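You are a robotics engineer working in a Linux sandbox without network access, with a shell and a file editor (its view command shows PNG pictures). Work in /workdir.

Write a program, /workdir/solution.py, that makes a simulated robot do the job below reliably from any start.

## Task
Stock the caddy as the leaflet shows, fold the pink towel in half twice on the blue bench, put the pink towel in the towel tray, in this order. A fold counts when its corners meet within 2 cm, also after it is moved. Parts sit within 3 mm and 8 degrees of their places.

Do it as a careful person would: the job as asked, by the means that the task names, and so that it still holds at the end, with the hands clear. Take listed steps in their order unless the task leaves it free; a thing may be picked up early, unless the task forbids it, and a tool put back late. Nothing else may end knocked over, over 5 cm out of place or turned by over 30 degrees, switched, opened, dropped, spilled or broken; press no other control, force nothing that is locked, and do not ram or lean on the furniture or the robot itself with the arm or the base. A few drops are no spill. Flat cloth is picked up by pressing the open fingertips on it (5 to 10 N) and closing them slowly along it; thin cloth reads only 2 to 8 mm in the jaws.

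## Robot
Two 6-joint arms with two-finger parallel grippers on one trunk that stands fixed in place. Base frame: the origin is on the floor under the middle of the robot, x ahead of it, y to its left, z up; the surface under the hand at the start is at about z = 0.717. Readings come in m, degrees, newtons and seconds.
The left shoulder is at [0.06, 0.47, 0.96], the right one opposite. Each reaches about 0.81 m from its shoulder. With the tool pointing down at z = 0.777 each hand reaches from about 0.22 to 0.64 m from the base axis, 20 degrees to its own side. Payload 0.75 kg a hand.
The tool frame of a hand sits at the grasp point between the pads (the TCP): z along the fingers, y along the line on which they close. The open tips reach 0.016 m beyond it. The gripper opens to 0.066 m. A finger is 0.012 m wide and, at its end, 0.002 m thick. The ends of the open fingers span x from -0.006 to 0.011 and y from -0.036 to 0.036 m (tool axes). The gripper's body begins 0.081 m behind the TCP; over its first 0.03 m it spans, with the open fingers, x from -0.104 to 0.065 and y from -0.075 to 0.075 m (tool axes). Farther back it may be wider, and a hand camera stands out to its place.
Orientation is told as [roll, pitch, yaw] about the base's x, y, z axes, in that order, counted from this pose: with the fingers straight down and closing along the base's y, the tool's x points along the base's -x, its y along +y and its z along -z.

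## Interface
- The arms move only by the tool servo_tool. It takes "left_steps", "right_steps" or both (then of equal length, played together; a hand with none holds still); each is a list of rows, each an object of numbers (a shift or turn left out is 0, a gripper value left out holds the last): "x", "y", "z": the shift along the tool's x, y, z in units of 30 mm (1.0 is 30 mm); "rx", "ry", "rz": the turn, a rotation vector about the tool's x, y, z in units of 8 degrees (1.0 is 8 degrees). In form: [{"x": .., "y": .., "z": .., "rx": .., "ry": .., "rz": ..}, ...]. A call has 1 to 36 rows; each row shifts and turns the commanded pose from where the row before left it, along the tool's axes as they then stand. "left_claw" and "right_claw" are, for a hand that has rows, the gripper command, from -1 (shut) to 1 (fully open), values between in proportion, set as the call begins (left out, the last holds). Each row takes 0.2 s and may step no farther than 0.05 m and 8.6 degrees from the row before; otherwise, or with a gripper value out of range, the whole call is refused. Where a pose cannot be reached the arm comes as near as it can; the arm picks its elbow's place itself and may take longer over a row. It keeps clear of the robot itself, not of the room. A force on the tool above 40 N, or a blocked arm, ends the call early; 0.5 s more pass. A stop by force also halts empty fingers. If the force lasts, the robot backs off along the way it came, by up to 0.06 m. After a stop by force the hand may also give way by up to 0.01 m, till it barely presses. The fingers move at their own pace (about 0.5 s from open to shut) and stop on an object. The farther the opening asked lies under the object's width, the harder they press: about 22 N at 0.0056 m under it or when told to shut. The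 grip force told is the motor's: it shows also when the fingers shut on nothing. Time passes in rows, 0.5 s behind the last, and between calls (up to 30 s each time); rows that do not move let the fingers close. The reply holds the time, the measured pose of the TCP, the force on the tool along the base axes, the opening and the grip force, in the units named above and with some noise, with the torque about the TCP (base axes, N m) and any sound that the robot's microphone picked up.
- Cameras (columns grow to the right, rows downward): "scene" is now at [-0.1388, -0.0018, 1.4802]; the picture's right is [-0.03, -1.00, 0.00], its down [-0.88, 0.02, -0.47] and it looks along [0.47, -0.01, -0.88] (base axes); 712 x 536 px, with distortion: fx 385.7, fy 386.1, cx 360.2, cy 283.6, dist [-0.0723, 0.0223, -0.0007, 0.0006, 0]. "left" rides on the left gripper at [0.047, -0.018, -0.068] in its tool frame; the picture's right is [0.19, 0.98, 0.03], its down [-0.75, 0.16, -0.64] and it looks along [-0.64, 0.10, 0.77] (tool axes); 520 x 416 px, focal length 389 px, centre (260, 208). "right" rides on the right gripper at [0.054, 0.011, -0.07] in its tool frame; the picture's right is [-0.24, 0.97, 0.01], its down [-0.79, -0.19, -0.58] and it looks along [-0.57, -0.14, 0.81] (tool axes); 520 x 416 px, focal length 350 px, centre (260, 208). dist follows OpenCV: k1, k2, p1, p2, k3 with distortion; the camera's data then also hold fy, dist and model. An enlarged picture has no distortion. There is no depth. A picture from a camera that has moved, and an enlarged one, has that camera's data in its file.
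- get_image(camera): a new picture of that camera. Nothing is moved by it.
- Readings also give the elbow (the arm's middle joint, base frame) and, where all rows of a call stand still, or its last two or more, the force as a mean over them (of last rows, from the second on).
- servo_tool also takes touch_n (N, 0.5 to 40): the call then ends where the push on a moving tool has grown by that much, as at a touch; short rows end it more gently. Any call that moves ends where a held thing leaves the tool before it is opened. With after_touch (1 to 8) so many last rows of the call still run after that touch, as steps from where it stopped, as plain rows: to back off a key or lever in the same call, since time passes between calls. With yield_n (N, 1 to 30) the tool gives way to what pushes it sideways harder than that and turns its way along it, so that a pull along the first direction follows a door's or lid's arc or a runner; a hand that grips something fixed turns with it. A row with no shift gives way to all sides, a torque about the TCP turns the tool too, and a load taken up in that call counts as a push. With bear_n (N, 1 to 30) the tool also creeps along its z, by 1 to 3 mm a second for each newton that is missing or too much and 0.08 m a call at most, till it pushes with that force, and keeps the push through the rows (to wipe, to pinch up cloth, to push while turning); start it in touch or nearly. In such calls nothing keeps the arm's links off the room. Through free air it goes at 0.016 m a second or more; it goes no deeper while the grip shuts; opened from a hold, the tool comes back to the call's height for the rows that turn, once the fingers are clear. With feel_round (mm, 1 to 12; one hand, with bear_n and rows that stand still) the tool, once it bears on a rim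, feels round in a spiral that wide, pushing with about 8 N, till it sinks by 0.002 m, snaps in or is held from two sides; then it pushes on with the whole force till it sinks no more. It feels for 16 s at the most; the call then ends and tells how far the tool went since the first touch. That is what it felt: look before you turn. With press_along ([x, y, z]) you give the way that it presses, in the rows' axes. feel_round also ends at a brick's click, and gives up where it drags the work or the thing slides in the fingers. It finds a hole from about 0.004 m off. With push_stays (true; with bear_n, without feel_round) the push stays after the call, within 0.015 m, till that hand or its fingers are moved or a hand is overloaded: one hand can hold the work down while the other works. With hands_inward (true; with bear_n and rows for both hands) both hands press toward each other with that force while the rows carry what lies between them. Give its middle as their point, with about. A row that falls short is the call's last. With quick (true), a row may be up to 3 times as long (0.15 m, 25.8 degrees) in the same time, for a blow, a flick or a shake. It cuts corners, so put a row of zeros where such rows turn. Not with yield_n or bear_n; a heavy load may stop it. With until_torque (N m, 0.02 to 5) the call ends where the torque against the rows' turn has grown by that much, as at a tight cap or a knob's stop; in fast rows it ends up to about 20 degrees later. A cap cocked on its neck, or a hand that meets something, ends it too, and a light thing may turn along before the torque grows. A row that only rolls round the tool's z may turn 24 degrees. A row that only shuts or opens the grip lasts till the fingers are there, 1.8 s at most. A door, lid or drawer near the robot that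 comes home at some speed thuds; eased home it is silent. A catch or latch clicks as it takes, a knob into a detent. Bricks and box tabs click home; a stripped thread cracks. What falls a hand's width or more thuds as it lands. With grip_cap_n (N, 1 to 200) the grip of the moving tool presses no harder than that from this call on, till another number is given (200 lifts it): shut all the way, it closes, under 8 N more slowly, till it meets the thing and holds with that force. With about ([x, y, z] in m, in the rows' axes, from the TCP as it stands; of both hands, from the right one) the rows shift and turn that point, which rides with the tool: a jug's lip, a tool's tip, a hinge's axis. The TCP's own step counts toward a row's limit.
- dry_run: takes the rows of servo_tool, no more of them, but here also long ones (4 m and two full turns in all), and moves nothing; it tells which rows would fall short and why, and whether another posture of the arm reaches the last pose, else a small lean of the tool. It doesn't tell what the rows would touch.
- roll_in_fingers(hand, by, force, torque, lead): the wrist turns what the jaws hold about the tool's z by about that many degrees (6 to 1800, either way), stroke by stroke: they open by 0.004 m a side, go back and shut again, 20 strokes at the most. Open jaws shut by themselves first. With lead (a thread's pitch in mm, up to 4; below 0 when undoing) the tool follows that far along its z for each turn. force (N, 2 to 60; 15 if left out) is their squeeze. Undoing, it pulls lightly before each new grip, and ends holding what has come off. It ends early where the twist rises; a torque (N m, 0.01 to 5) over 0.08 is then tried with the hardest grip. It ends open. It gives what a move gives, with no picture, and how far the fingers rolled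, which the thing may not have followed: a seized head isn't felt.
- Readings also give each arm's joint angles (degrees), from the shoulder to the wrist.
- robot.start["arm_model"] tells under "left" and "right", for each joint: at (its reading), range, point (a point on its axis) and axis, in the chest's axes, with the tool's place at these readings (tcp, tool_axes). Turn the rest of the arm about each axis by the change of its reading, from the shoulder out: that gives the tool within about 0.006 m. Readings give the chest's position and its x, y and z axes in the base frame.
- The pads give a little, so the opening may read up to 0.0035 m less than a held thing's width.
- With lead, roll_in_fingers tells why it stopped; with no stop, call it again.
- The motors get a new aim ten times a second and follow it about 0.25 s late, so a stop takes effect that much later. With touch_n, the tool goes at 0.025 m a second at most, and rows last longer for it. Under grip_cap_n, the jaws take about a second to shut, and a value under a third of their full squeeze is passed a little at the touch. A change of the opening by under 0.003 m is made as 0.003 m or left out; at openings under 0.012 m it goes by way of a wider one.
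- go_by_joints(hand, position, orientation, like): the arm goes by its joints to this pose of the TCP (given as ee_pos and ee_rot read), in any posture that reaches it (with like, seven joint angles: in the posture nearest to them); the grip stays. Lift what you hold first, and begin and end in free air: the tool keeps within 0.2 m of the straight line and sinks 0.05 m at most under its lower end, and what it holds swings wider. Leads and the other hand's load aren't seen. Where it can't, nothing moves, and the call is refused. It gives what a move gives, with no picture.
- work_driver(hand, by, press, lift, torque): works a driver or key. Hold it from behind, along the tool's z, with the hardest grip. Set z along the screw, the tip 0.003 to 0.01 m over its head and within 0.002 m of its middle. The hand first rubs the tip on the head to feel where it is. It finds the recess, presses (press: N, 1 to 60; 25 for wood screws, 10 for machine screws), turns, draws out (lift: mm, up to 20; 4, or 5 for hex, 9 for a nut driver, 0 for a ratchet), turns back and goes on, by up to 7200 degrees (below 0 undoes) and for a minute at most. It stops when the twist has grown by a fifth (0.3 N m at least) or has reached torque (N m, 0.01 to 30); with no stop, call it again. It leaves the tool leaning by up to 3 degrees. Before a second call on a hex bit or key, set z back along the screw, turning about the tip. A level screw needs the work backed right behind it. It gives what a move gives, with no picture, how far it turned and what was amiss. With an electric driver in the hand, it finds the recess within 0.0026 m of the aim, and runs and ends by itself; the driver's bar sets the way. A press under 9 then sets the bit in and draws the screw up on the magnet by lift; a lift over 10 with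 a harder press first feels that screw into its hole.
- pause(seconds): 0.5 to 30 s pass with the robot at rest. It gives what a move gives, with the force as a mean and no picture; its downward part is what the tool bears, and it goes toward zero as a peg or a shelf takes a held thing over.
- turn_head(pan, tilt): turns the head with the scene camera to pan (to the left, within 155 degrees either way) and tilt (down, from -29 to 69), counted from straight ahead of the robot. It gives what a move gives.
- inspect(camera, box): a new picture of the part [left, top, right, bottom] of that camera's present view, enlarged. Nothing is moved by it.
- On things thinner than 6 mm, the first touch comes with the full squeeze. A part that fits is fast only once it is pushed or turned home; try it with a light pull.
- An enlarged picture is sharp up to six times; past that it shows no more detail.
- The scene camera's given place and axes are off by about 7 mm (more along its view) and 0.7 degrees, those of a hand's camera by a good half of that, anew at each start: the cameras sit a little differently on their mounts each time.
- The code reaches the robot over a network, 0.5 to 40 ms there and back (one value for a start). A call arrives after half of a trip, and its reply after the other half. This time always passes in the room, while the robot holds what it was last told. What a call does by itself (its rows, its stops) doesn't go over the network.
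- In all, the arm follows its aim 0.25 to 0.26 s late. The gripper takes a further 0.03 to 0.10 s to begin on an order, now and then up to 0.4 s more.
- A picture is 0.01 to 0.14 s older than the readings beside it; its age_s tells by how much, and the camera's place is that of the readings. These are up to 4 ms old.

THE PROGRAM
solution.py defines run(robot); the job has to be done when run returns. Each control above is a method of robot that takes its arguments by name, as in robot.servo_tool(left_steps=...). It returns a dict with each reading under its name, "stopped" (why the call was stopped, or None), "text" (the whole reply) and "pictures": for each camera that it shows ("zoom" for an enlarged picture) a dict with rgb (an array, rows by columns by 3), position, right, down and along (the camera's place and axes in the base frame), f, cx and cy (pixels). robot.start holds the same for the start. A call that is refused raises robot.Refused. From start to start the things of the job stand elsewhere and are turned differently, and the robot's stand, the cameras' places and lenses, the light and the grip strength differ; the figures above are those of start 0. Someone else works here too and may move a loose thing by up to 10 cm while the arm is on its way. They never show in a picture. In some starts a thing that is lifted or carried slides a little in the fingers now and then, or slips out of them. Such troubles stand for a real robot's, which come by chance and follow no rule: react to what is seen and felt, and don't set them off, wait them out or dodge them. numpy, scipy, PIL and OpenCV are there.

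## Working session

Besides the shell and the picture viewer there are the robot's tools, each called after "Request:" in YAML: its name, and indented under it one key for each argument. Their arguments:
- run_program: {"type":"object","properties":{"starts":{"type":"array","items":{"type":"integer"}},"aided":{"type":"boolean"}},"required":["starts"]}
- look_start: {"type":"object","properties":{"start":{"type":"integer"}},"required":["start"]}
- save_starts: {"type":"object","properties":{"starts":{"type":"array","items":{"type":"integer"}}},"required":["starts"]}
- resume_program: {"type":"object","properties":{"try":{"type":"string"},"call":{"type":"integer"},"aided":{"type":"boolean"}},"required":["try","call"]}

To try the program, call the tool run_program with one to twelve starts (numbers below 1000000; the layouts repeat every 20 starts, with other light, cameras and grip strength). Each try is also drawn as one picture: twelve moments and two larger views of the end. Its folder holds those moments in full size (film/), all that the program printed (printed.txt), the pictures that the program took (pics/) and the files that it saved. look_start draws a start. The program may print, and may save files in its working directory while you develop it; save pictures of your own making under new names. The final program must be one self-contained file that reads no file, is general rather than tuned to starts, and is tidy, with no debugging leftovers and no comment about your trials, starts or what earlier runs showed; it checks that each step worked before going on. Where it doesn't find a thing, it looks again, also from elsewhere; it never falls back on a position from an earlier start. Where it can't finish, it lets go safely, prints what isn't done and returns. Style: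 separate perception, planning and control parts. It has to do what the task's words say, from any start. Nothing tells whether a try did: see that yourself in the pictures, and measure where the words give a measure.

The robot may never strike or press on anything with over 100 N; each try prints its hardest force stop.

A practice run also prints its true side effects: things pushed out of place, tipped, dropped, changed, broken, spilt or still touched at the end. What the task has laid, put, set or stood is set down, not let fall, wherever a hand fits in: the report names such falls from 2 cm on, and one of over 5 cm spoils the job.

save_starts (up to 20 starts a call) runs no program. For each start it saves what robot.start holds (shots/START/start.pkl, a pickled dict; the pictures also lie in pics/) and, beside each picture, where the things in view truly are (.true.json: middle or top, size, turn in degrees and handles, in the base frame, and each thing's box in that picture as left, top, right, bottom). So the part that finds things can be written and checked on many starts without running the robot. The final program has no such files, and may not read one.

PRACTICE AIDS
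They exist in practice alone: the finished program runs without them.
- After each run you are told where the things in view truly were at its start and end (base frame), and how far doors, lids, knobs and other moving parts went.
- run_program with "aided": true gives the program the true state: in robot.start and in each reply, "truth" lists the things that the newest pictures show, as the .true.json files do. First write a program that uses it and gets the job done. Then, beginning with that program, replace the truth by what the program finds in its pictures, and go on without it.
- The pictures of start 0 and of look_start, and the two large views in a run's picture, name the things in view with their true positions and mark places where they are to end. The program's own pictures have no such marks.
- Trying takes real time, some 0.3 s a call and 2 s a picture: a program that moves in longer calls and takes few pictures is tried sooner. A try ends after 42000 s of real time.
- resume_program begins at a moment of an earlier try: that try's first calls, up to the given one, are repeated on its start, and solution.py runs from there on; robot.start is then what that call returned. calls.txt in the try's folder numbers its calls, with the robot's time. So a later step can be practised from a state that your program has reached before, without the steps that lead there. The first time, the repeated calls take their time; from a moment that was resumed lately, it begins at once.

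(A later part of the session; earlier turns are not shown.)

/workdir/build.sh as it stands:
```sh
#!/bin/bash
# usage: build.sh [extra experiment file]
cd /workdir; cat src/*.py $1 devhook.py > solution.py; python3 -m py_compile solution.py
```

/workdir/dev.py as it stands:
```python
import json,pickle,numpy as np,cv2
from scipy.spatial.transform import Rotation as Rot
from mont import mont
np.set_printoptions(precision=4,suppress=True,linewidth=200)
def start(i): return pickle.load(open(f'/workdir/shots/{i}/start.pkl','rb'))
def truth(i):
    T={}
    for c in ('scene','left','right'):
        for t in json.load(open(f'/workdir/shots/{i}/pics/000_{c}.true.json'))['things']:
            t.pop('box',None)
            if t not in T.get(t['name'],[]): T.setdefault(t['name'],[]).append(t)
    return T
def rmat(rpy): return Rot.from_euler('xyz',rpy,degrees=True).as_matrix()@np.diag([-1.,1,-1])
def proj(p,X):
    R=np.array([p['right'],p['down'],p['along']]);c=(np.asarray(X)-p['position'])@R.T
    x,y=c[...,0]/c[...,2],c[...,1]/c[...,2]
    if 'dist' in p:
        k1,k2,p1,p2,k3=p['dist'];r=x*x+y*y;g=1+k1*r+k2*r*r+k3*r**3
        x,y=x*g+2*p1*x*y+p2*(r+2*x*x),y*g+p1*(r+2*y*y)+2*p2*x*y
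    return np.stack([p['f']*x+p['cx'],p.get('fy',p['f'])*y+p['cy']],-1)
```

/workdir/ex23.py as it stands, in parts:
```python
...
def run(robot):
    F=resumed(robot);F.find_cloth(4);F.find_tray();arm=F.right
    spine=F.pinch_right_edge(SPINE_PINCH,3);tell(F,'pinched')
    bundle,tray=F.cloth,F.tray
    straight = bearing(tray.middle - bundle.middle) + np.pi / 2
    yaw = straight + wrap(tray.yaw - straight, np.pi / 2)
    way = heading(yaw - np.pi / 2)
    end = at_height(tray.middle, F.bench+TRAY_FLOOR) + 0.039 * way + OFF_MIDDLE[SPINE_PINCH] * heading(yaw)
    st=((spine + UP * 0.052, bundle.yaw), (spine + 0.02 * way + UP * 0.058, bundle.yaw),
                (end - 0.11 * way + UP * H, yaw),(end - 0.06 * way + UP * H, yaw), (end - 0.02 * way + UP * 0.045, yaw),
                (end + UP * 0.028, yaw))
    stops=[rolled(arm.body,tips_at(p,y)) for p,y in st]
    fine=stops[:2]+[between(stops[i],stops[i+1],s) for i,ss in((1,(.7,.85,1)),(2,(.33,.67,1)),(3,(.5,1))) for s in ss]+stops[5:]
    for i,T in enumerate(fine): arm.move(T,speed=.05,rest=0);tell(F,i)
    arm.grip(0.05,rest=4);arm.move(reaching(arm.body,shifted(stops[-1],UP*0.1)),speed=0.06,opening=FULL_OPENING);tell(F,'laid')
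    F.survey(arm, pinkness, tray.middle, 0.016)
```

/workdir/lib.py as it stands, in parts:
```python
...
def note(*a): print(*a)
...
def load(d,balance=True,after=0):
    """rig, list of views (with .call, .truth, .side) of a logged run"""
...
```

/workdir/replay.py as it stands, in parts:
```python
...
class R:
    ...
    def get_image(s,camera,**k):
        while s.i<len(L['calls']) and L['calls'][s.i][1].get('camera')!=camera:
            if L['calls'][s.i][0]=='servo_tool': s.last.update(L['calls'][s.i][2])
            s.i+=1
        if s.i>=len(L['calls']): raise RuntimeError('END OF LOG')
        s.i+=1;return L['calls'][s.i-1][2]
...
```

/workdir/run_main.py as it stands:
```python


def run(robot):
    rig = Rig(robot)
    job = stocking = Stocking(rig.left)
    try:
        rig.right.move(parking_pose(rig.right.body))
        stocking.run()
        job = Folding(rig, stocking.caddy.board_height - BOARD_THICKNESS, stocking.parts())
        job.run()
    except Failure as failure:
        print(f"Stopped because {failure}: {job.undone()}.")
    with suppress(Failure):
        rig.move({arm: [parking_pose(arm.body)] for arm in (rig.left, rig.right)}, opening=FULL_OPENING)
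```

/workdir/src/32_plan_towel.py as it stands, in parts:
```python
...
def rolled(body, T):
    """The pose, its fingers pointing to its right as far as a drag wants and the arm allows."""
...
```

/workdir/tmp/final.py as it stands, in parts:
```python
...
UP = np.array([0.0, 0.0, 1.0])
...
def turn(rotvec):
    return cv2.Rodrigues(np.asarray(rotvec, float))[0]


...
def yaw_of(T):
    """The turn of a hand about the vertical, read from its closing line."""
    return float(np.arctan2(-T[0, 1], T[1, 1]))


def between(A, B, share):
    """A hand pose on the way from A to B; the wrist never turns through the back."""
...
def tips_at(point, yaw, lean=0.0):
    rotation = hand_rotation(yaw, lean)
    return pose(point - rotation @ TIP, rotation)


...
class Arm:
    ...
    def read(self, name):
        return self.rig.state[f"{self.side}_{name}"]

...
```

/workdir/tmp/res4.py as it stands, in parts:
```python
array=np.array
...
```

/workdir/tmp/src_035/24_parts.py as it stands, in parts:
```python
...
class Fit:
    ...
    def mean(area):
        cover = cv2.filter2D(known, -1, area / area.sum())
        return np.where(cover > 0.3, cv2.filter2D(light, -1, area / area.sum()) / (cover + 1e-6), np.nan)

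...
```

Request:
resume_program:
  try: "074_start77"
  call: 115
  aided: true

```text
start 77: the program ran to its end; ended at 256 s after 36 calls; force stops 0; side effects: none; picture: runs/079_start77/film.png
truly, at the start (base frame, m): mouthwash beaker middle [0.453, 0.275, 0.764], turned -91.0 degrees; polish tub middle [0.444, 0.45, 0.749], turned -71.0 degrees; brushing timer middle [0.454, 0.393, 0.763], turned -136.0 degrees; microbrush tube middle [0.331, 0.305, 0.76], turned 155.0 degrees; mixing pot middle [0.299, 0.429, 0.746], turned 151.0 degrees; mixing pot middle [0.314, 0.346, 0.746], turned -38.0 degrees; varnish bottle middle [0.382, 0.392, 0.758], turned 13.0 degrees; varnish bottle middle [0.435, 0.355, 0.758], turned 16.0 degrees; floss dispenser middle [0.318, 0.395, 0.751], turned 21.0 degrees; pink towel middle [0.474, 0.028, 0.723], its own corners [[0.322, 0.189, 0.723], [0.315, -0.113, 0.725], [0.618, -0.126, 0.723], [0.625, 0.176, 0.723]], 100% lying open; blue bench top [0.599, 0.021, 0.72], turned -91.0 degrees; towel tray top [0.511, -0.298, 0.724], turned -105.0 degrees; hygiene set-up board middle [0.459, 0.359, 0.724], turned -91.0 degrees; hygiene caddy middle [0.564, 0.357, 0.74], turned -91.0 degrees
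truly, at the end (base frame, m): mouthwash beaker middle [0.453, 0.275, 0.764], turned -91.0 degrees; polish tub middle [0.444, 0.45, 0.749], turned -71.0 degrees; brushing timer middle [0.454, 0.393, 0.763], turned -136.0 degrees; microbrush tube middle [0.331, 0.305, 0.76], turned 155.0 degrees; mixing pot middle [0.299, 0.429, 0.746], turned 151.0 degrees; mixing pot middle [0.314, 0.346, 0.746], turned -38.0 degrees; varnish bottle middle [0.382, 0.392, 0.758], turned 13.0 degrees; varnish bottle middle [0.435, 0.355, 0.758], turned 16.0 degrees; floss dispenser middle [0.318, 0.395, 0.751], turned 21.0 degrees; pink towel middle [0.516, -0.3, 0.737], its own corners [[0.606, -0.262, 0.733], [0.61, -0.263, 0.738], [0.607, -0.28, 0.744], [0.602, -0.263, 0.727]], 27% lying open; blue bench top [0.599, 0.021, 0.72], turned -91.0 degrees; towel tray top [0.511, -0.298, 0.724], turned -105.0 degrees; towel tray middle [0.511, -0.298, 0.73], turned -105.0 degrees; hygiene set-up board middle [0.459, 0.359, 0.724], turned -91.0 degrees; hygiene caddy middle [0.564, 0.357, 0.74], turned -91.0 degrees; caddy leaflet middle [0.786, -0.072, 0.854], turned -96.0 degrees
```

Request:
resume_program:
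  try: "074_start1005"
  call: 114
  aided: true

```text
start 1005: the program ran to its end; ended at 260 s after 41 calls; force stops 0; side effects: none; picture: runs/080_start1005/film.png
truly, at the start (base frame, m): mouthwash beaker middle [0.453, 0.24, 0.76], turned -85.0 degrees; polish tub middle [0.418, 0.412, 0.745], turned -119.0 degrees; brushing timer middle [0.437, 0.32, 0.759], turned 80.0 degrees; microbrush tube middle [0.391, 0.357, 0.756], turned -25.0 degrees; mixing pot middle [0.288, 0.381, 0.742], turned -98.0 degrees; mixing pot middle [0.297, 0.254, 0.742], turned -36.0 degrees; varnish bottle middle [0.339, 0.348, 0.754], turned -135.0 degrees; varnish bottle middle [0.38, 0.234, 0.754], turned -85.0 degrees; floss dispenser middle [0.309, 0.32, 0.747], turned 110.0 degrees; pink towel middle [0.499, -0.012, 0.717], its own corners [[0.331, 0.134, 0.717], [0.353, -0.168, 0.718], [0.656, -0.152, 0.717], [0.635, 0.15, 0.717]], 100% lying open; blue bench top [0.623, -0.007, 0.714], turned -85.0 degrees; towel tray top [0.6, -0.324, 0.718], turned -119.0 degrees; hygiene set-up board middle [0.452, 0.316, 0.719], turned -85.0 degrees; hygiene caddy middle [0.566, 0.325, 0.735], turned -85.0 degrees
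truly, at the end (base frame, m): mouthwash beaker middle [0.453, 0.24, 0.76], turned -85.0 degrees; brushing timer middle [0.437, 0.32, 0.759], turned 80.0 degrees; microbrush tube middle [0.391, 0.357, 0.756], turned -25.0 degrees; mixing pot middle [0.288, 0.381, 0.742], turned -98.0 degrees; mixing pot middle [0.297, 0.254, 0.742], turned -36.0 degrees; varnish bottle middle [0.339, 0.348, 0.754], turned -135.0 degrees; varnish bottle middle [0.38, 0.234, 0.754], turned -85.0 degrees; floss dispenser middle [0.309, 0.32, 0.747], turned 110.0 degrees; pink towel middle [0.601, -0.32, 0.731], its own corners [[0.596, -0.223, 0.727], [0.589, -0.221, 0.732], [0.599, -0.229, 0.739], [0.593, -0.229, 0.721]], 26% lying open; blue bench top [0.623, -0.007, 0.714], turned -85.0 degrees; towel tray top [0.6, -0.324, 0.718], turned -119.0 degrees; towel tray middle [0.6, -0.324, 0.724], turned -119.0 degrees; hygiene set-up board middle [0.452, 0.316, 0.719], turned -85.0 degrees; hygiene caddy middle [0.566, 0.325, 0.735], turned -85.0 degrees
```

```bash
cd /workdir; grep -h "\] D \|EXC" runs/079*/out.txt runs/080*/out.txt | cut -d' ' -f4-
```

```text
pinched rim tip  117 c  202 h 27 c3 [53, 92, 2] x [1, 3, 5] y [9, 14, 5] z 17
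0 rim tip   94 c  165 h 53 c3 [63, 82, 2] x [1, 4, 5] y [9, 14, 2] z 18
1 rim tip   77 c  136 h 58 c3 [68, 74, 2] x [1, 5, 5] y [9, 14, 2] z 17
2 rim tip   -8 c   57 h 75 c3 [62, 66, 2] x [1, 4, 6] y [10, 15, 5] z 17
3 rim tip  -25 c   42 h 76 c3 [61, 69, 2] x [1, 4, 7] y [10, 14, 2] z 19
4 rim tip  -38 c   27 h 83 c3 [59, 68, 2] x [1, 6, 7] y [9, 12, 3] z 23
5 rim tip  -53 c   20 h 82 c3 [64, 77, 10] x [2, 5, 8] y [6, 9, -5] z 24
6 rim tip  -72 c  -21 h 81 c3 [68, 55, 6] x [3, 8, 8] y [4, 6, -9] z 16
7 rim tip  -86 c  -28 h 81 c3 [69, 56, 6] x [3, 8, 8] y [3, 5, -10] z 16
8 rim tip -102 c  -28 h 65 c3 [71, 70, 6] x [3, 7, 8] y [4, 4, -11] z 17
9 rim tip  -91 c  -30 h 48 c3 [66, 83, 6] x [3, 7, 10] y [3, 3, -14] z 17
10 rim tip  -72 c  -32 h 33 c3 [66, 91, 6] x [3, 7, 10] y [3, 3, -14] z 18
laid rim tip  -67 c  -29 h 129 c3 [69, 104, 6] x [4, 8, 10] y [2, 2, -15] z 17
pinched rim tip  127 c  153 h 25 c3 [62, 85, 1] x [5, -2, -6] y [4, 16, 6] z 18
0 rim tip  118 c  117 h 54 c3 [70, 74, 1] x [5, -2, -6] y [4, 16, 7] z 17
1 rim tip   98 c  104 h 58 c3 [63, 75, 1] x [5, -2, -6] y [4, 16, 7] z 17
2 rim tip   -5 c   24 h 73 c3 [71, 58, 1] x [5, 0, -6] y [4, 16, 9] z 16
3 rim tip  -29 c   13 h 79 c3 [69, 57, 2] x [6, 1, -3] y [5, 14, 10] z 15
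4 rim tip  -53 c    3 h 82 c3 [77, 58, 20] x [5, 5, -1] y [-1, 7, -2] z 19
5 rim tip  -69 c  -36 h 82 c3 [73, 34, 5] x [6, 5, 1] y [-1, 7, -2] z 17
6 rim tip  -86 c  -41 h 81 c3 [70, 45, 5] x [6, 5, 1] y [-1, 7, -2] z 17
7 rim tip -103 c  -41 h 83 c3 [70, 43, 5] x [6, 6, 1] y [-1, 7, -2] z 17
8 rim tip -112 c  -42 h 65 c3 [70, 61, 5] x [6, 6, 1] y [-1, 7, -3] z 17
9 rim tip -105 c  -42 h 48 c3 [71, 73, 5] x [5, 5, 1] y [-2, 6, -3] z 17
10 rim tip  -86 c  -42 h 32 c3 [70, 83, 5] x [5, 4, 0] y [-1, 7, -4] z 17
laid rim tip  -85 c  -42 h 131 c3 [73, 88, 5] x [7, 5, 3] y [0, 7, -5] z 18
```

```bash
cd /workdir && sed -i 's/(end - 0.11 \* way + UP \* H, yaw),(end - 0.06 \* way + UP \* H, yaw), (end - 0.02 \* way + UP \* 0.045, yaw)/(end - 0.115 * way + UP * .05, yaw),(end - 0.085 * way + UP * .028, yaw), (end - 0.04 * way + UP * 0.028, yaw)/' ex23.py && ./build.sh "tmp/res4.py ex23.py"
```

```text
(no output)
```

Request:
resume_program:
  try: "074_start77"
  call: 115
  aided: true

```text
start 77: the program ran to its end; ended at 256 s after 36 calls; force stops 0; side effects: none; picture: runs/081_start77/film.png
truly, at the start (base frame, m): mouthwash beaker middle [0.453, 0.275, 0.764], turned -91.0 degrees; polish tub middle [0.444, 0.45, 0.749], turned -71.0 degrees; brushing timer middle [0.454, 0.393, 0.763], turned -136.0 degrees; microbrush tube middle [0.331, 0.305, 0.76], turned 155.0 degrees; mixing pot middle [0.299, 0.429, 0.746], turned 151.0 degrees; mixing pot middle [0.314, 0.346, 0.746], turned -38.0 degrees; varnish bottle middle [0.382, 0.392, 0.758], turned 13.0 degrees; varnish bottle middle [0.435, 0.355, 0.758], turned 16.0 degrees; floss dispenser middle [0.318, 0.395, 0.751], turned 21.0 degrees; pink towel middle [0.474, 0.028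, 0.723], its own corners [[0.322, 0.189, 0.723], [0.315, -0.113, 0.725], [0.618, -0.126, 0.723], [0.625, 0.176, 0.723]], 100% lying open; blue bench top [0.599, 0.021, 0.72], turned -91.0 degrees; towel tray top [0.511, -0.298, 0.724], turned -105.0 degrees; hygiene set-up board middle [0.459, 0.359, 0.724], turned -91.0 degrees; hygiene caddy middle [0.564, 0.357, 0.74], turned -91.0 degrees
truly, at the end (base frame, m): mouthwash beaker middle [0.453, 0.275, 0.764], turned -91.0 degrees; polish tub middle [0.444, 0.45, 0.749], turned -71.0 degrees; brushing timer middle [0.454, 0.393, 0.763], turned -136.0 degrees; microbrush tube middle [0.331, 0.305, 0.76], turned 155.0 degrees; mixing pot middle [0.299, 0.429, 0.746], turned 151.0 degrees; mixing pot middle [0.314, 0.346, 0.746], turned -38.0 degrees; varnish bottle middle [0.382, 0.392, 0.758], turned 13.0 degrees; varnish bottle middle [0.435, 0.355, 0.758], turned 16.0 degrees; floss dispenser middle [0.318, 0.395, 0.751], turned 21.0 degrees; pink towel middle [0.508, -0.296, 0.737], its own corners [[0.592, -0.246, 0.733], [0.596, -0.244, 0.738], [0.597, -0.257, 0.745], [0.589, -0.249, 0.727]], 28% lying open; blue bench top [0.599, 0.021, 0.72], turned -91.0 degrees; towel tray top [0.511, -0.298, 0.724], turned -105.0 degrees; towel tray middle [0.511, -0.298, 0.73], turned -105.0 degrees; hygiene set-up board middle [0.459, 0.359, 0.724], turned -91.0 degrees; hygiene caddy middle [0.564, 0.357, 0.74], turned -91.0 degrees; caddy leaflet middle [0.786, -0.072, 0.854], turned -96.0 degrees
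```

Request:
resume_program:
  try: "074_start1005"
  call: 114
  aided: true

```text
start 1005: the program ran to its end; ended at 257 s after 40 calls; force stops 0; side effects: none; picture: runs/082_start1005/film.png
truly, at the start (base frame, m): mouthwash beaker middle [0.453, 0.24, 0.76], turned -85.0 degrees; polish tub middle [0.418, 0.412, 0.745], turned -119.0 degrees; brushing timer middle [0.437, 0.32, 0.759], turned 80.0 degrees; microbrush tube middle [0.391, 0.357, 0.756], turned -25.0 degrees; mixing pot middle [0.288, 0.381, 0.742], turned -98.0 degrees; mixing pot middle [0.297, 0.254, 0.742], turned -36.0 degrees; varnish bottle middle [0.339, 0.348, 0.754], turned -135.0 degrees; varnish bottle middle [0.38, 0.234, 0.754], turned -85.0 degrees; floss dispenser middle [0.309, 0.32, 0.747], turned 110.0 degrees; pink towel middle [0.499, -0.012, 0.717], its own corners [[0.331, 0.134, 0.717], [0.353, -0.168, 0.718], [0.656, -0.152, 0.717], [0.635, 0.15, 0.717]], 100% lying open; blue bench top [0.623, -0.007, 0.714], turned -85.0 degrees; towel tray top [0.6, -0.324, 0.718], turned -119.0 degrees; hygiene set-up board middle [0.452, 0.316, 0.719], turned -85.0 degrees; hygiene caddy middle [0.566, 0.325, 0.735], turned -85.0 degrees
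truly, at the end (base frame, m): mouthwash beaker middle [0.453, 0.24, 0.76], turned -85.0 degrees; brushing timer middle [0.437, 0.32, 0.759], turned 80.0 degrees; microbrush tube middle [0.391, 0.357, 0.756], turned -25.0 degrees; mixing pot middle [0.288, 0.381, 0.742], turned -98.0 degrees; mixing pot middle [0.297, 0.254, 0.742], turned -36.0 degrees; varnish bottle middle [0.339, 0.348, 0.754], turned -135.0 degrees; varnish bottle middle [0.38, 0.234, 0.754], turned -85.0 degrees; floss dispenser middle [0.309, 0.32, 0.747], turned 110.0 degrees; pink towel middle [0.598, -0.319, 0.731], its own corners [[0.603, -0.222, 0.727], [0.596, -0.219, 0.732], [0.604, -0.225, 0.738], [0.596, -0.226, 0.721]], 26% lying open; blue bench top [0.623, -0.007, 0.714], turned -85.0 degrees; towel tray top [0.6, -0.324, 0.718], turned -119.0 degrees; towel tray middle [0.6, -0.324, 0.724], turned -119.0 degrees; hygiene set-up board middle [0.452, 0.316, 0.719], turned -85.0 degrees; hygiene caddy middle [0.566, 0.325, 0.735], turned -85.0 degrees
```

```bash
cd /workdir; grep -h "\] D \|EXC" runs/081*/out.txt runs/082*/out.txt | cut -d' ' -f4-
```

```text
pinched rim tip  115 c  195 h 26 c3 [61, 86, 2] x [2, 4, 5] y [10, 15, 6] z 17
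0 rim tip   95 c  161 h 54 c3 [63, 78, 2] x [2, 6, 5] y [10, 14, 5] z 17
1 rim tip   78 c  135 h 57 c3 [65, 73, 2] x [2, 5, 5] y [10, 14, 5] z 17
2 rim tip   -5 c   79 h 54 c3 [50, 86, 2] x [0, 3, 4] y [9, 14, 5] z 17
3 rim tip  -19 c   67 h 52 c3 [49, 89, 2] x [0, 3, 4] y [10, 15, 7] z 17
4 rim tip  -33 c   54 h 55 c3 [47, 90, 2] x [1, 4, 4] y [10, 15, 7] z 16
5 rim tip  -41 c   48 h 47 c3 [49, 93, 2] x [1, 3, 4] y [9, 15, 5] z 18
6 rim tip  -54 c   33 h 38 c3 [53, 92, 3] x [2, 3, 4] y [5, 9, 0] z 32
7 rim tip  -62 c   28 h 32 c3 [55, 94, 22] x [1, 4, 7] y [3, 4, -10] z 23
8 rim tip  -85 c    2 h 32 c3 [53, 92, 23] x [3, 6, 8] y [2, 1, -8] z 15
9 rim tip -100 c  -14 h 33 c3 [53, 96, 6] x [3, 6, 9] y [4, 6, -3] z 18
10 rim tip  -71 c  -45 h 31 c3 [55, 94, 6] x [2, 5, 8] y [4, 7, -3] z 18
laid rim tip  -67 c  -40 h 131 c3 [51, 114, 6] x [2, 5, 10] y [4, 7, -5] z 18
pinched rim tip  128 c  153 h 27 c3 [66, 84, 1] x [4, -3, -6] y [4, 16, 6] z 18
0 rim tip  119 c  116 h 52 c3 [70, 74, 1] x [5, -1, -5] y [4, 16, 6] z 17
1 rim tip   97 c  107 h 57 c3 [60, 78, 1] x [5, -3, -5] y [4, 16, 6] z 17
2 rim tip   -4 c   36 h 54 c3 [70, 70, 1] x [5, 0, -5] y [3, 16, 7] z 17
3 rim tip  -24 c   29 h 55 c3 [74, 69, 1] x [5, 2, -3] y [3, 17, 7] z 17
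4 rim tip  -48 c   11 h 55 c3 [82, 60, 11] x [5, 4, 0] y [1, 11, -1] z 24
5 rim tip  -57 c    6 h 47 c3 [82, 64, 21] x [5, 6, 2] y [-3, 2, -12] z 20
6 rim tip  -68 c   -6 h 40 c3 [82, 62, 23] x [5, 5, 3] y [-5, -2, -12] z 13
7 rim tip  -78 c   -6 h 32 c3 [78, 73, 23] x [6, 5, 4] y [-6, -2, -11] z 13
8 rim tip -101 c  -21 h 32 c3 [75, 80, 5] x [7, 6, 4] y [-4, 2, -8] z 17
9 rim tip -112 c  -39 h 31 c3 [74, 81, 5] x [7, 6, 4] y [-4, 2, -8] z 17
10 rim tip  -86 c  -39 h 31 c3 [75, 79, 5] x [7, 5, 4] y [-4, 3, -7] z 17
laid rim tip  -84 c  -39 h 131 c3 [79, 87, 5] x [7, 6, 5] y [-4, 3, -7] z 17
```

```bash
cd /workdir && python3 - <<'E'
s=open('ex23.py').read()
a=s.index('    st=(');b=s.index('    for i,T in enumerate(fine)')
s=s[:a]+'''    st=((spine + UP * 0.052, bundle.yaw), (end - 0.19 * way + UP * 0.054, yaw),
                (end - 0.08 * way + UP * .052, yaw), (end - 0.02 * way + UP * 0.042, yaw),
                (end + UP * 0.028, yaw))
    stops=[rolled(arm.body,tips_at(p,y)) for p,y in st]
    note("D rolls",[round(np.degrees(np.arcsin(T[2,1]))) for T in stops])
    fine=stops[:1]+[between(stops[i],stops[i+1],s) for i,ss in((0,(.25,.5,1)),(1,(.33,.67,1)),(2,(.5,1))) for s in ss]+stops[4:]
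'''+s[b:]
open('ex24.py','w').write(s)
E
./build.sh "tmp/res4.py ex24.py"
```

```text
(no output)
```

Request:
resume_program:
  try: "074_start77"
  call: 115
  aided: true

```text
start 77: the program ran to its end; ended at 255 s after 35 calls; force stops 0; side effects: none; picture: runs/083_start77/film.png
truly, at the start (base frame, m): mouthwash beaker middle [0.453, 0.275, 0.764], turned -91.0 degrees; polish tub middle [0.444, 0.45, 0.749], turned -71.0 degrees; brushing timer middle [0.454, 0.393, 0.763], turned -136.0 degrees; microbrush tube middle [0.331, 0.305, 0.76], turned 155.0 degrees; mixing pot middle [0.299, 0.429, 0.746], turned 151.0 degrees; mixing pot middle [0.314, 0.346, 0.746], turned -38.0 degrees; varnish bottle middle [0.382, 0.392, 0.758], turned 13.0 degrees; varnish bottle middle [0.435, 0.355, 0.758], turned 16.0 degrees; floss dispenser middle [0.318, 0.395, 0.751], turned 21.0 degrees; pink towel middle [0.474, 0.028, 0.723], its own corners [[0.322, 0.189, 0.723], [0.315, -0.113, 0.725], [0.618, -0.126, 0.723], [0.625, 0.176, 0.723]], 100% lying open; blue bench top [0.599, 0.021, 0.72], turned -91.0 degrees; towel tray top [0.511, -0.298, 0.724], turned -105.0 degrees; hygiene set-up board middle [0.459, 0.359, 0.724], turned -91.0 degrees; hygiene caddy middle [0.564, 0.357, 0.74], turned -91.0 degrees
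truly, at the end (base frame, m): mouthwash beaker middle [0.453, 0.275, 0.764], turned -91.0 degrees; polish tub middle [0.444, 0.45, 0.749], turned -71.0 degrees; brushing timer middle [0.454, 0.393, 0.763], turned -136.0 degrees; microbrush tube middle [0.331, 0.305, 0.76], turned 155.0 degrees; mixing pot middle [0.299, 0.429, 0.746], turned 151.0 degrees; mixing pot middle [0.314, 0.346, 0.746], turned -38.0 degrees; varnish bottle middle [0.382, 0.392, 0.758], turned 13.0 degrees; varnish bottle middle [0.435, 0.355, 0.758], turned 16.0 degrees; floss dispenser middle [0.318, 0.395, 0.751], turned 21.0 degrees; pink towel middle [0.51, -0.294, 0.737], its own corners [[0.59, -0.237, 0.733], [0.594, -0.237, 0.739], [0.601, -0.255, 0.743], [0.588, -0.238, 0.727]], 28% lying open; blue bench top [0.599, 0.021, 0.72], turned -91.0 degrees; towel tray top [0.511, -0.298, 0.724], turned -105.0 degrees; towel tray middle [0.511, -0.298, 0.73], turned -105.0 degrees; hygiene set-up board middle [0.459, 0.359, 0.724], turned -91.0 degrees; hygiene caddy middle [0.564, 0.357, 0.74], turned -91.0 degrees; caddy leaflet middle [0.786, -0.072, 0.854], turned -96.0 degrees
```

Request:
resume_program:
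  try: "074_start1005"
  call: 114
  aided: true

```text
start 1005: the program ran to its end; ended at 257 s after 39 calls; force stops 0; side effects: none; picture: runs/084_start1005/film.png
truly, at the start (base frame, m): mouthwash beaker middle [0.453, 0.24, 0.76], turned -85.0 degrees; polish tub middle [0.418, 0.412, 0.745], turned -119.0 degrees; brushing timer middle [0.437, 0.32, 0.759], turned 80.0 degrees; microbrush tube middle [0.391, 0.357, 0.756], turned -25.0 degrees; mixing pot middle [0.288, 0.381, 0.742], turned -98.0 degrees; mixing pot middle [0.297, 0.254, 0.742], turned -36.0 degrees; varnish bottle middle [0.339, 0.348, 0.754], turned -135.0 degrees; varnish bottle middle [0.38, 0.234, 0.754], turned -85.0 degrees; floss dispenser middle [0.309, 0.32, 0.747], turned 110.0 degrees; pink towel middle [0.499, -0.012, 0.717], its own corners [[0.331, 0.134, 0.717], [0.353, -0.168, 0.718], [0.656, -0.152, 0.717], [0.635, 0.15, 0.717]], 100% lying open; blue bench top [0.623, -0.007, 0.714], turned -85.0 degrees; towel tray top [0.6, -0.324, 0.718], turned -119.0 degrees; hygiene set-up board middle [0.452, 0.316, 0.719], turned -85.0 degrees; hygiene caddy middle [0.566, 0.325, 0.735], turned -85.0 degrees
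truly, at the end (base frame, m): mouthwash beaker middle [0.453, 0.24, 0.76], turned -85.0 degrees; brushing timer middle [0.437, 0.32, 0.759], turned 80.0 degrees; microbrush tube middle [0.391, 0.357, 0.756], turned -25.0 degrees; mixing pot middle [0.288, 0.381, 0.742], turned -98.0 degrees; mixing pot middle [0.297, 0.254, 0.742], turned -36.0 degrees; varnish bottle middle [0.339, 0.348, 0.754], turned -135.0 degrees; varnish bottle middle [0.38, 0.234, 0.754], turned -85.0 degrees; floss dispenser middle [0.309, 0.32, 0.747], turned 110.0 degrees; pink towel middle [0.6, -0.32, 0.731], its own corners [[0.598, -0.224, 0.727], [0.592, -0.221, 0.732], [0.596, -0.227, 0.738], [0.592, -0.227, 0.721]], 25% lying open; blue bench top [0.623, -0.007, 0.714], turned -85.0 degrees; towel tray top [0.6, -0.324, 0.718], turned -119.0 degrees; towel tray middle [0.6, -0.324, 0.724], turned -119.0 degrees; hygiene set-up board middle [0.452, 0.316, 0.719], turned -85.0 degrees; hygiene caddy middle [0.566, 0.325, 0.735], turned -85.0 degrees
```

```bash
cd /workdir; grep -h "\] D \|EXC" runs/083*/out.txt runs/084*/out.txt | cut -d' ' -f4-
```

```text
pinched rim tip  117 c  202 h 25 c3 [56, 91, 2] x [1, 3, 4] y [10, 15, 6] z 17
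rolls [-17, 9, -23, -40, -40]
0 rim tip   94 c  166 h 52 c3 [61, 84, 2] x [1, 5, 3] y [10, 15, 7] z 17
1 rim tip   67 c  165 h 50 c3 [34, 96, 2] x [-1, 0, 2] y [10, 15, 6] z 17
2 rim tip   58 c  157 h 52 c3 [28, 97, 2] x [-2, 0, 7] y [11, 16, 6] z 17
3 rim tip   42 c  139 h 57 c3 [27, 97, 2] x [-2, 0, 14] y [10, 16, 2] z 16
4 rim tip    6 c   99 h 58 c3 [44, 92, 2] x [1, 3, 14] y [9, 14, -3] z 16
5 rim tip  -30 c   64 h 56 c3 [49, 97, 2] x [2, 3, 13] y [9, 12, -5] z 17
6 rim tip  -67 c   24 h 56 c3 [53, 95, 25] x [2, 6, 15] y [0, -2, -19] z 15
7 rim tip  -95 c   -4 h 50 c3 [48, 94, 10] x [3, 6, 16] y [2, 2, -12] z 17
8 rim tip  -92 c  -36 h 45 c3 [52, 94, 6] x [3, 5, 16] y [2, 3, -13] z 16
9 rim tip  -71 c  -46 h 31 c3 [51, 102, 6] x [3, 6, 16] y [2, 3, -12] z 16
laid rim tip  -66 c  -30 h 131 c3 [44, 125, 6] x [2, 5, 18] y [2, 3, -12] z 16
pinched rim tip  128 c  153 h 26 c3 [68, 84, 1] x [4, -2, -6] y [4, 15, 5] z 18
rolls [-23, -40, -40, -40, -40]
0 rim tip  118 c  115 h 53 c3 [72, 74, 1] x [4, -1, -6] y [4, 16, 6] z 17
1 rim tip   95 c   94 h 52 c3 [80, 64, 1] x [5, 1, -5] y [3, 16, 6] z 18
2 rim tip   73 c   76 h 56 c3 [84, 52, 1] x [5, 3, -5] y [2, 16, 6] z 18
3 rim tip   25 c   52 h 59 c3 [89, 28, 1] x [6, 6, -3] y [2, 15, 6] z 18
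4 rim tip   -9 c   49 h 59 c3 [76, 59, 1] x [5, 2, -5] y [3, 16, 6] z 17
5 rim tip  -47 c   22 h 56 c3 [72, 69, 1] x [5, 2, -3] y [3, 11, 4] z 20
6 rim tip  -83 c  -23 h 56 c3 [76, 60, 5] x [5, 4, 1] y [-4, 2, -4] z 17
7 rim tip -112 c  -39 h 50 c3 [72, 72, 5] x [5, 5, 2] y [-3, 3, -3] z 17
8 rim tip -106 c  -39 h 45 c3 [74, 73, 5] x [5, 5, 1] y [-3, 3, -3] z 17
9 rim tip  -87 c  -42 h 32 c3 [71, 84, 5] x [5, 4, 1] y [-3, 3, -3] z 17
laid rim tip  -84 c  -41 h 131 c3 [76, 91, 5] x [5, 5, 2] y [-4, 3, -4] z 17
```

```bash
cd /workdir && cat > an54.py <<'E'
import lib;from lib import *
import itertools
R=pickle.load(open('tmp/drag.pkl','rb'));ST=pickle.load(open('tmp/strip.pkl','rb'));F={};T={}
def add(D,**k):
    for a,v in k.items(): D.setdefault(a,[]).append(v)
for d,r in R.items():
    seq=r['seq'];b,tr=r['sv'][:2];by=np.radians(b[2]);rel=(np.array(tr[0])-b[0])@turn(UP*by)
    def off(c,yaw): return ((c[:3]-c[3])@turn(UP*yaw))[:,:2]*1e3
    S={i:(T_,c,g) for i,T_,c,g in seq};g=r['g'];last=seq[-1][0];ye=yaw_of(S[last-2][0])
    rolls=[-np.degrees(np.arcsin(S[i][0][2,1])) for i in range(g+1,last-1)]
    o0,o4=off(seq[0][2],by),off(S[last][1],ye);ang=np.degrees(np.arctan2(rel[0],-rel[1]));tn=np.degrees(ye-by)
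    add(F,tx=rel[0],ty=rel[1],ang=ang,turn=tn,obl=abs(ang-tn),sobl=ang-tn,roll0=rolls[0],roll2=rolls[2],rollE=rolls[-1],gap=S[g][2]*1e3,y0=o0[0,1],y1=o0[1,1],y2=o0[2,1],x2=o0[2,0],x0=o0[0,0],size=b[1][1],trx=tr[0][0])
    e=o4-o0;add(T,dy0=e[0,1],dy1=e[1,1],dy2=e[2,1],dx2=e[2,0],dx1=e[1,0])
F={k:np.array(v,float) for k,v in F.items()};T={k:np.array(v) for k,v in T.items()}
for n,t in T.items():
    Rr=[]
    for m in(1,2,3):
        for ks in itertools.combinations(F,m):
            X=np.c_[np.ones(len(t)),np.array([F[k]-F[k].mean() for k in ks]).T];Hm=X@np.linalg.pinv(X);r=(t-Hm@t)/(1-np.diag(Hm));Rr.append((round(r.std(),2),m,ks,(np.linalg.pinv(X)@t).round(3)))
    print(n,'mean %.1f std %.1f'%(t.mean(),t.std()))
    for m in(1,2,3): print('   ',*min((r for r in Rr if r[1]==m),key=lambda r:r[0]))
print({k:(round(v.mean()),round(v.std())) for k,v in F.items()})
E
python3 an54.py
```

```text
dy0 mean -5.6 std 3.1
    2.98 1 ('roll0',) [-5.633  0.11 ]
    2.89 2 ('roll0', 'y2') [-5.633  0.086 -0.1  ]
    2.9 3 ('obl', 'roll0', 'y2') [-5.633 -0.038  0.074 -0.104]
dy1 mean -5.4 std 4.2
    3.9 1 ('y2',) [-5.434 -0.194]
    3.73 2 ('roll0', 'y2') [-5.434  0.113 -0.154]
    3.75 3 ('obl', 'roll0', 'y2') [-5.434 -0.053  0.096 -0.159]
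dy2 mean -4.9 std 5.6
    4.97 1 ('y2',) [-4.859 -0.324]
    4.31 2 ('obl', 'y2') [-4.859 -0.226 -0.321]
    4.29 3 ('obl', 'roll0', 'y2') [-4.859 -0.205  0.069 -0.297]
dx2 mean 6.2 std 3.5
    3.44 1 ('y0',) [6.191 0.2  ]
    3.33 2 ('tx', 'y0') [6.191 0.02  0.223]
    3.32 3 ('tx', 'y0', 'x2') [ 6.191  0.02   0.219 -0.089]
dx1 mean 4.0 std 3.1
    2.97 1 ('turn',) [3.985 0.071]
    2.85 2 ('turn', 'y0') [3.985 0.08  0.194]
    2.82 3 ('turn', 'y0', 'x2') [ 3.985  0.08   0.191 -0.094]
{'tx': (105, 55), 'ty': (-266, 22), 'ang': (21, 11), 'turn': (7, 18), 'obl': (19, 11), 'sobl': (14, 17), 'roll0': (27, 11), 'roll2': (35, 10), 'rollE': (38, 5), 'gap': (9, 1), 'y0': (6, 5), 'y1': (8, 8), 'y2': (-3, 9), 'x2': (-3, 7), 'x0': (0, 3), 'size': (159, 4), 'trx': (510, 48)}
```

```bash
cd /workdir && cat > picmap.py <<'E'
import sys,glob,os
d=glob.glob('runs/'+sys.argv[1])[0]
c=[l.split() for l in open(d+'/calls.txt') if 'get_image' in l];p=sorted(os.path.basename(x)[:-4] for x in glob.glob(d+'/pics/*.png') if '000_' not in x)
print(len(c),len(p),*['%s:%s'%(a[0],b) for a,b in list(zip(c,p))[-int(sys.argv[2]):]])
E
python3 picmap.py 075_start129 16; python3 picmap.py 075_start123 16; python3 picmap.py 075_start127 16
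cat > solution.py <<'E'
def run(robot):
    for c in ('right','scene'):
        print([t['own_corners'] for t in robot.get_image(camera=c)['truth'] if t['name']=='pink towel'])
E
```

```text
164 164 428:472_right 430:474_left 431:475_right 445:490_left 446:491_right 454:499_right 456:501_right 458:503_right 471:517_left 482:529_right 484:531_right 486:533_right 488:535_right 490:537_right 508:556_right 510:558_right
144 144 360:399_left 361:400_right 374:414_left 375:415_right 383:424_right 385:426_right 387:428_right 389:430_right 402:444_left 413:455_right 415:458_right 417:460_right 419:462_right 421:464_right 439:483_right 441:485_right
141 141 352:391_left 353:392_right 365:405_left 366:406_right 374:415_right 376:417_right 378:419_right 380:421_right 393:435_left 404:447_right 406:449_right 408:451_right 410:453_right 412:455_right 430:474_right 432:476_right
```

Request:
resume_program:
  try: "075_start129"
  call: 455
  aided: true

```text
start 129: the program ran to its end; ended at 574 s after 2 calls; force stops 0; side effects: none; picture: runs/085_start129/film.png
truly, at the start (base frame, m): mouthwash beaker middle [0.441, 0.334, 0.757], turned -88.0 degrees; polish tub middle [0.426, 0.525, 0.743], turned 96.0 degrees; brushing timer middle [0.366, 0.446, 0.756], turned 171.0 degrees; microbrush tube middle [0.453, 0.445, 0.753], turned 159.0 degrees; mixing pot middle [0.277, 0.51, 0.74], turned -166.0 degrees; mixing pot middle [0.316, 0.305, 0.74], turned -60.0 degrees; varnish bottle middle [0.355, 0.507, 0.751], turned 94.0 degrees; varnish bottle middle [0.366, 0.331, 0.751], turned -88.0 degrees; floss dispenser middle [0.283, 0.402, 0.745], turned 162.0 degrees; pink towel middle [0.477, 0.089, 0.718], its own corners [[0.315, 0.241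, 0.718], [0.325, -0.061, 0.719], [0.629, -0.058, 0.718], [0.619, 0.245, 0.718]], 100% lying open; blue bench top [0.601, 0.089, 0.715], turned -88.0 degrees; towel tray top [0.489, -0.211, 0.719], turned -110.0 degrees; hygiene set-up board middle [0.443, 0.418, 0.719], turned -88.0 degrees; hygiene caddy middle [0.561, 0.422, 0.734], turned -88.0 degrees; towel tray middle [0.489, -0.211, 0.726], turned -110.0 degrees
truly, at the end (base frame, m): mouthwash beaker middle [0.582, 0.497, 0.765], turned -65.0 degrees; polish tub middle [0.587, 0.436, 0.75], turned 76.0 degrees; brushing timer middle [0.591, 0.385, 0.764], turned 133.0 degrees; microbrush tube middle [0.592, 0.341, 0.761], turned 149.0 degrees; mixing pot middle [0.533, 0.337, 0.748], turned 96.0 degrees; mixing pot middle [0.532, 0.381, 0.748], turned -139.0 degrees; varnish bottle middle [0.527, 0.46, 0.759], turned 135.0 degrees; varnish bottle middle [0.529, 0.422, 0.759], turned -7.0 degrees; floss dispenser middle [0.523, 0.501, 0.752], turned 92.0 degrees; pink towel middle [0.381, 0.101, 0.721], its own corners [[0.45, 0.258, 0.721], [0.45, -0.036, 0.724], [0.444, -0.054, 0.718], [0.444, 0.244, 0.718]], 53% lying open; blue bench top [0.601, 0.089, 0.715], turned -88.0 degrees; towel tray top [0.489, -0.214, 0.719], turned -93.0 degrees; hygiene set-up board middle [0.443, 0.418, 0.719], turned -88.0 degrees; towel tray middle [0.489, -0.214, 0.726], turned -93.0 degrees; hygiene caddy middle [0.562, 0.422, 0.734], turned -88.0 degrees
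[[[0.45, 0.258, 0.721], [0.45, -0.036, 0.724], [0.444, -0.054, 0.718], [0.444, 0.244, 0.718]]]
[[[0.45, 0.258, 0.721], [0.45, -0.036, 0.724], [0.444, -0.054, 0.718], [0.444, 0.244, 0.718]]]
```

Request:
resume_program:
  try: "075_start129"
  call: 483
  aided: true

```text
start 129: the program ran to its end; ended at 627 s after 2 calls; force stops 0; side effects: none; picture: runs/086_start129/film.png
truly, at the start (base frame, m): mouthwash beaker middle [0.441, 0.334, 0.757], turned -88.0 degrees; polish tub middle [0.426, 0.525, 0.743], turned 96.0 degrees; brushing timer middle [0.366, 0.446, 0.756], turned 171.0 degrees; microbrush tube middle [0.453, 0.445, 0.753], turned 159.0 degrees; mixing pot middle [0.277, 0.51, 0.74], turned -166.0 degrees; mixing pot middle [0.316, 0.305, 0.74], turned -60.0 degrees; varnish bottle middle [0.355, 0.507, 0.751], turned 94.0 degrees; varnish bottle middle [0.366, 0.331, 0.751], turned -88.0 degrees; floss dispenser middle [0.283, 0.402, 0.745], turned 162.0 degrees; pink towel middle [0.477, 0.089, 0.718], its own corners [[0.315, 0.241, 0.718], [0.325, -0.061, 0.719], [0.629, -0.058, 0.718], [0.619, 0.245, 0.718]], 100% lying open; blue bench top [0.601, 0.089, 0.715], turned -88.0 degrees; towel tray top [0.489, -0.211, 0.719], turned -110.0 degrees; hygiene set-up board middle [0.443, 0.418, 0.719], turned -88.0 degrees; hygiene caddy middle [0.561, 0.422, 0.734], turned -88.0 degrees; towel tray middle [0.489, -0.211, 0.726], turned -110.0 degrees
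truly, at the end (base frame, m): mouthwash beaker middle [0.582, 0.497, 0.765], turned -65.0 degrees; polish tub middle [0.587, 0.436, 0.75], turned 76.0 degrees; brushing timer middle [0.591, 0.385, 0.764], turned 133.0 degrees; microbrush tube middle [0.592, 0.341, 0.761], turned 149.0 degrees; mixing pot middle [0.533, 0.337, 0.748], turned 96.0 degrees; mixing pot middle [0.532, 0.381, 0.748], turned -139.0 degrees; varnish bottle middle [0.527, 0.46, 0.759], turned 135.0 degrees; varnish bottle middle [0.529, 0.422, 0.759], turned -7.0 degrees; floss dispenser middle [0.523, 0.501, 0.752], turned 92.0 degrees; pink towel middle [0.398, 0.049, 0.727], its own corners [[0.472, 0.115, 0.722], [0.473, 0.122, 0.727], [0.47, 0.109, 0.735], [0.465, 0.101, 0.718]], 28% lying open; blue bench top [0.601, 0.089, 0.715], turned -88.0 degrees; towel tray top [0.489, -0.214, 0.719], turned -93.0 degrees; hygiene set-up board middle [0.443, 0.418, 0.719], turned -88.0 degrees; towel tray middle [0.489, -0.214, 0.726], turned -93.0 degrees; hygiene caddy middle [0.562, 0.422, 0.734], turned -88.0 degrees
[[[0.472, 0.115, 0.722], [0.473, 0.122, 0.727], [0.47, 0.109, 0.735], [0.465, 0.101, 0.718]]]
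[[[0.472, 0.115, 0.722], [0.473, 0.122, 0.727], [0.47, 0.109, 0.735], [0.465, 0.101, 0.718]]]
```

```bash
cd /workdir && python3 mkfinal.py
```

```text
unused ['__init__']
undefined set()
2474 lines; long: []
```

```bash
cd /workdir && cat > an55.py <<'E'
import lib;from lib import *
import itertools
R=pickle.load(open('tmp/drag.pkl','rb'));ST=pickle.load(open('tmp/strip.pkl','rb'));D={'runs/'+d['name'][:4]+'start'+d['name'][4:]:d for d in pickle.load(open('tmp/D.pkl','rb'))};F={};T={};N=[]
def add(D,**k):
    for a,v in k.items(): D.setdefault(a,[]).append(v)
for d,r in R.items():
    seq=r['seq'];b,tr=r['sv'][:2];by=np.radians(b[2]);rel=(np.array(tr[0])-b[0])@turn(UP*by);q=D[d];N.append(q['name'])
    def off(c,yaw): return ((c[:3]-c[3])@turn(UP*yaw))[:,:2]*1e3
    S={i:(T_,c,g) for i,T_,c,g in seq};g=r['g'];last=seq[-1][0];ye=yaw_of(S[last-2][0])
    rolls=[-np.degrees(np.arcsin(S[i][0][2,1])) for i in range(g+1,last-1)]
    o0,o4=off(seq[0][2],by),off(S[last][1],ye);ang=np.degrees(np.arctan2(rel[0],-rel[1]));tn=np.degrees(ye-by)
    s=q['start'];h=q['hang']
    add(F,tx=rel[0],obl=abs(ang-tn),roll0=rolls[0],aimy=q['tipe'][1]-h[3,1],aimx=q['tipe'][0]-h[3,0],gap=q['gap'],lead0=h[0,1]-h[3,1],x0=h[0,0]-h[3,0],lead1=s[1,1]-s[2,1],x1=s[1,0]-s[2,0],c2y=s[2,1],c2x=s[2,0],swung=h[3,0],fary=h[3,1],tipcy=q['tipc'][1],tipcx=q['tipc'][0],force=q['force'],tipez=q['tipe'][2],edge=q['edge'])
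    add(T,Y2=o4[2,1],Y1=o4[1,1],Y0=o4[0,1],X2=o4[2,0],X1=o4[1,0],y2=o0[2,1],y1=o0[1,1],x2=o0[2,0],x1=o0[1,0])
F={k:np.array(v,float) for k,v in F.items()};T={k:np.array(v) for k,v in T.items()}
if __name__=='__main__':
  for n,t in T.items():
    Rr=[]
    for m in(1,2,3,4):
        for ks in itertools.combinations(F,m):
            X=np.c_[np.ones(len(t)),np.array([F[k]-F[k].mean() for k in ks]).T];P=np.linalg.pinv(X);Hm=X@P;r=(t-Hm@t)/(1-np.diag(Hm));Rr.append((round(r.std(),2),m,' '.join(ks),(P@t).round(2)[1:]))
    print(n,'mean %.1f std %.1f'%(t.mean(),t.std()))
    for m in(1,2,4): print('   ',*min((r for r in Rr if r[1]==m),key=lambda r:r[0]))
  print({k:(round(v.mean()),round(v.std())) for k,v in F.items()})
E
python3 an55.py
```

```text
Y2 mean -8.0 std 7.8
    7.55 1 tx [-0.05]
    7.26 2 tx aimx [-0.05 -0.55]
    7.02 4 tx aimx c2x edge [-0.06 -0.48 -0.68 -1.45]
Y1 mean 2.4 std 7.9
    6.95 1 swung [0.57]
    6.7 2 swung tipcx [ 0.6  -1.44]
    6.56 4 tx roll0 swung tipcx [-0.03 -0.16  0.58 -1.64]
Y0 mean -0.0 std 5.4
    3.2 1 lead0 [0.86]
    2.91 2 roll0 lead0 [0.12 0.86]
    2.87 4 roll0 lead0 x1 tipcy [ 0.14  1.   -0.29  0.25]
X2 mean 3.5 std 6.8
    5.98 1 aimx [0.84]
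    5.39 2 aimx lead1 [ 0.8  -0.91]
    5.09 4 roll0 aimx lead1 fary [-0.09  0.86 -0.82 -0.42]
X1 mean 0.6 std 6.9
    6.03 1 aimx [0.84]
    5.27 2 aimx x1 [0.97 0.8 ]
    4.99 4 aimx lead1 x1 force [ 1.   -0.6   0.73 -0.95]
y2 mean -3.1 std 9.1
    8.36 1 aimx [-0.98]
    7.78 2 aimx lead0 [-0.8   0.66]
    7.0 4 tx roll0 aimx c2x [-0.06 -0.34 -0.88 -1.19]
y1 mean 7.8 std 8.1
    7.02 1 swung [0.61]
    6.46 2 aimy aimx [ 0.63 -0.72]
    5.9 4 tx roll0 aimy aimx [-0.04 -0.26  0.6  -0.72]
x2 mean -2.7 std 6.6
    5.21 1 aimx [0.99]
    4.8 2 aimx lead1 [ 0.95 -0.73]
    4.7 4 aimx lead0 lead1 c2x [ 0.99  0.29 -0.65  0.66]
x1 mean -3.4 std 6.2
    4.91 1 aimx [0.92]
    4.36 2 aimx lead1 [ 0.89 -0.8 ]
    4.13 4 aimx lead0 lead1 force [ 1.05  0.32 -0.63 -1.04]
{'tx': (105, 55), 'obl': (19, 11), 'roll0': (27, 11), 'aimy': (-43, 6), 'aimx': (-70, 4), 'gap': (7, 2), 'lead0': (6, 5), 'x0': (-1, 3), 'lead1': (17, 3), 'x1': (-1, 4), 'c2y': (-25, 2), 'c2x': (71, 3), 'swung': (78, 7), 'fary': (136, 5), 'tipcy': (14, 2), 'tipcx': (4, 1), 'force': (10, 1), 'tipez': (26, 1), 'edge': (-23, 1)}
```

```bash
cd /workdir && cat > an56.py <<'E'
import numpy as np,re,glob,itertools
A=[]
for d in sorted(glob.glob('runs/074_start*')):
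    o=open(d+'/out.txt').read();f=lambda k:eval(re.findall(k+r' (.*)',o)[-1]);b,c=f('FOLD2'),f('LAID');A.append(b[1]+b[3]+c[1]+c[3])
A.append([9,11,6,13,22,9,7.4,7.7,9.3,11.4,26,15]);A=np.array(A,float)
E75=np.array([[3,2.3,2.2,-.5,1.7,-5.4],[0,0,0,3,7,-4],[4.2,3.8,-.5,1.5,-1.5,-4],[-.7,-2.2,3.2,7,17,-.2],[1.9,5.8,5.3,4,6.2,-7.8],[5.3,4.5,2.2,.7,.2,-10.2],[4.2,-1.5,-2.2,2.6,6.2,-1.8],[5.8,11.8,14,.7,-3,-12.8],[0,1.2,2,0,.7,-11]])+[0,0,0,0,1.7,1.7]
fin=np.r_[A[:,6:],E75];print(fin.mean(0).round(1),fin.std(0).round(1));print(np.corrcoef(fin.T).round(2))
rng=np.random.default_rng(0)
def sample(X): 
    z=rng.multivariate_normal(np.zeros(6),np.cov(X.T),40000);return X.mean(0)+z
def ok(S):
    P=np.zeros((len(S),4,3));P[:,:3,0]=S[:,:3];P[:,:3,1]=S[:,3:];P[:,:,2]=[5.7,11.2,17.5,0]
    d=P[:,:,None]-P[:,None];return (np.linalg.norm(d[...,:2],axis=-1).max((1,2))<20).mean(),(np.linalg.norm(d,axis=-1).max((1,2))<20).mean()
S1,S2=sample(A[:,:6]),sample(fin);n=rng.normal(0,1,40000)
for k in(0,.7,1):
  for dx,dy in itertools.product((0,-2,-4),(-2,0,2)):
    r=[]
    for S,g,e in((S1,1,2.3),(S2,.8,3.4)):
        c=S[:,3]-S[:,3].mean();est=(c+e*n)*(1 if g==1 else .8);y=g*(dy-k*est);r+=ok(S+np.c_[0*y,dx+0*y,dx+0*y,0*y,y,y])
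    print(k,dx,dy,np.round(r,2))
E
python3 an56.py
```

```text
[ 3.   3.8  3.9  2.5  6.3 -4. ] [3.9 4.5 6.1 5.3 6.5 6.8]
[[ 1.    0.73  0.48 -0.51 -0.14 -0.19]
 [ 0.73  1.    0.81 -0.3  -0.12 -0.23]
 [ 0.48  0.81  1.   -0.02  0.2  -0.08]
 [-0.51 -0.3  -0.02  1.    0.74  0.81]
 [-0.14 -0.12  0.2   0.74  1.    0.81]
 [-0.19 -0.23 -0.08  0.81  0.81  1.  ]]
0 0 -2 [0.92 0.56 0.92 0.47]
0 0 0 [0.88 0.49 0.93 0.51]
0 0 2 [0.8  0.4  0.92 0.54]
0 -2 -2 [0.91 0.49 0.93 0.51]
0 -2 0 [0.87 0.43 0.93 0.55]
0 -2 2 [0.79 0.34 0.93 0.57]
0 -4 -2 [0.88 0.41 0.93 0.51]
0 -4 0 [0.84 0.35 0.94 0.55]
0 -4 2 [0.77 0.27 0.93 0.58]
0.7 0 -2 [0.93 0.58 0.94 0.51]
0.7 0 0 [0.9  0.52 0.95 0.57]
0.7 0 2 [0.83 0.41 0.94 0.61]
0.7 -2 -2 [0.92 0.51 0.95 0.55]
0.7 -2 0 [0.9  0.46 0.96 0.61]
0.7 -2 2 [0.83 0.36 0.95 0.65]
0.7 -4 -2 [0.9  0.43 0.95 0.55]
0.7 -4 0 [0.87 0.38 0.96 0.62]
0.7 -4 2 [0.8  0.29 0.95 0.66]
1 0 -2 [0.91 0.55 0.93 0.51]
1 0 0 [0.89 0.5  0.94 0.58]
1 0 2 [0.82 0.41 0.94 0.62]
1 -2 -2 [0.91 0.49 0.94 0.55]
1 -2 0 [0.88 0.44 0.95 0.62]
1 -2 2 [0.81 0.36 0.95 0.66]
1 -4 -2 [0.88 0.4  0.94 0.55]
1 -4 0 [0.85 0.37 0.95 0.63]
1 -4 2 [0.79 0.29 0.95 0.66]
```

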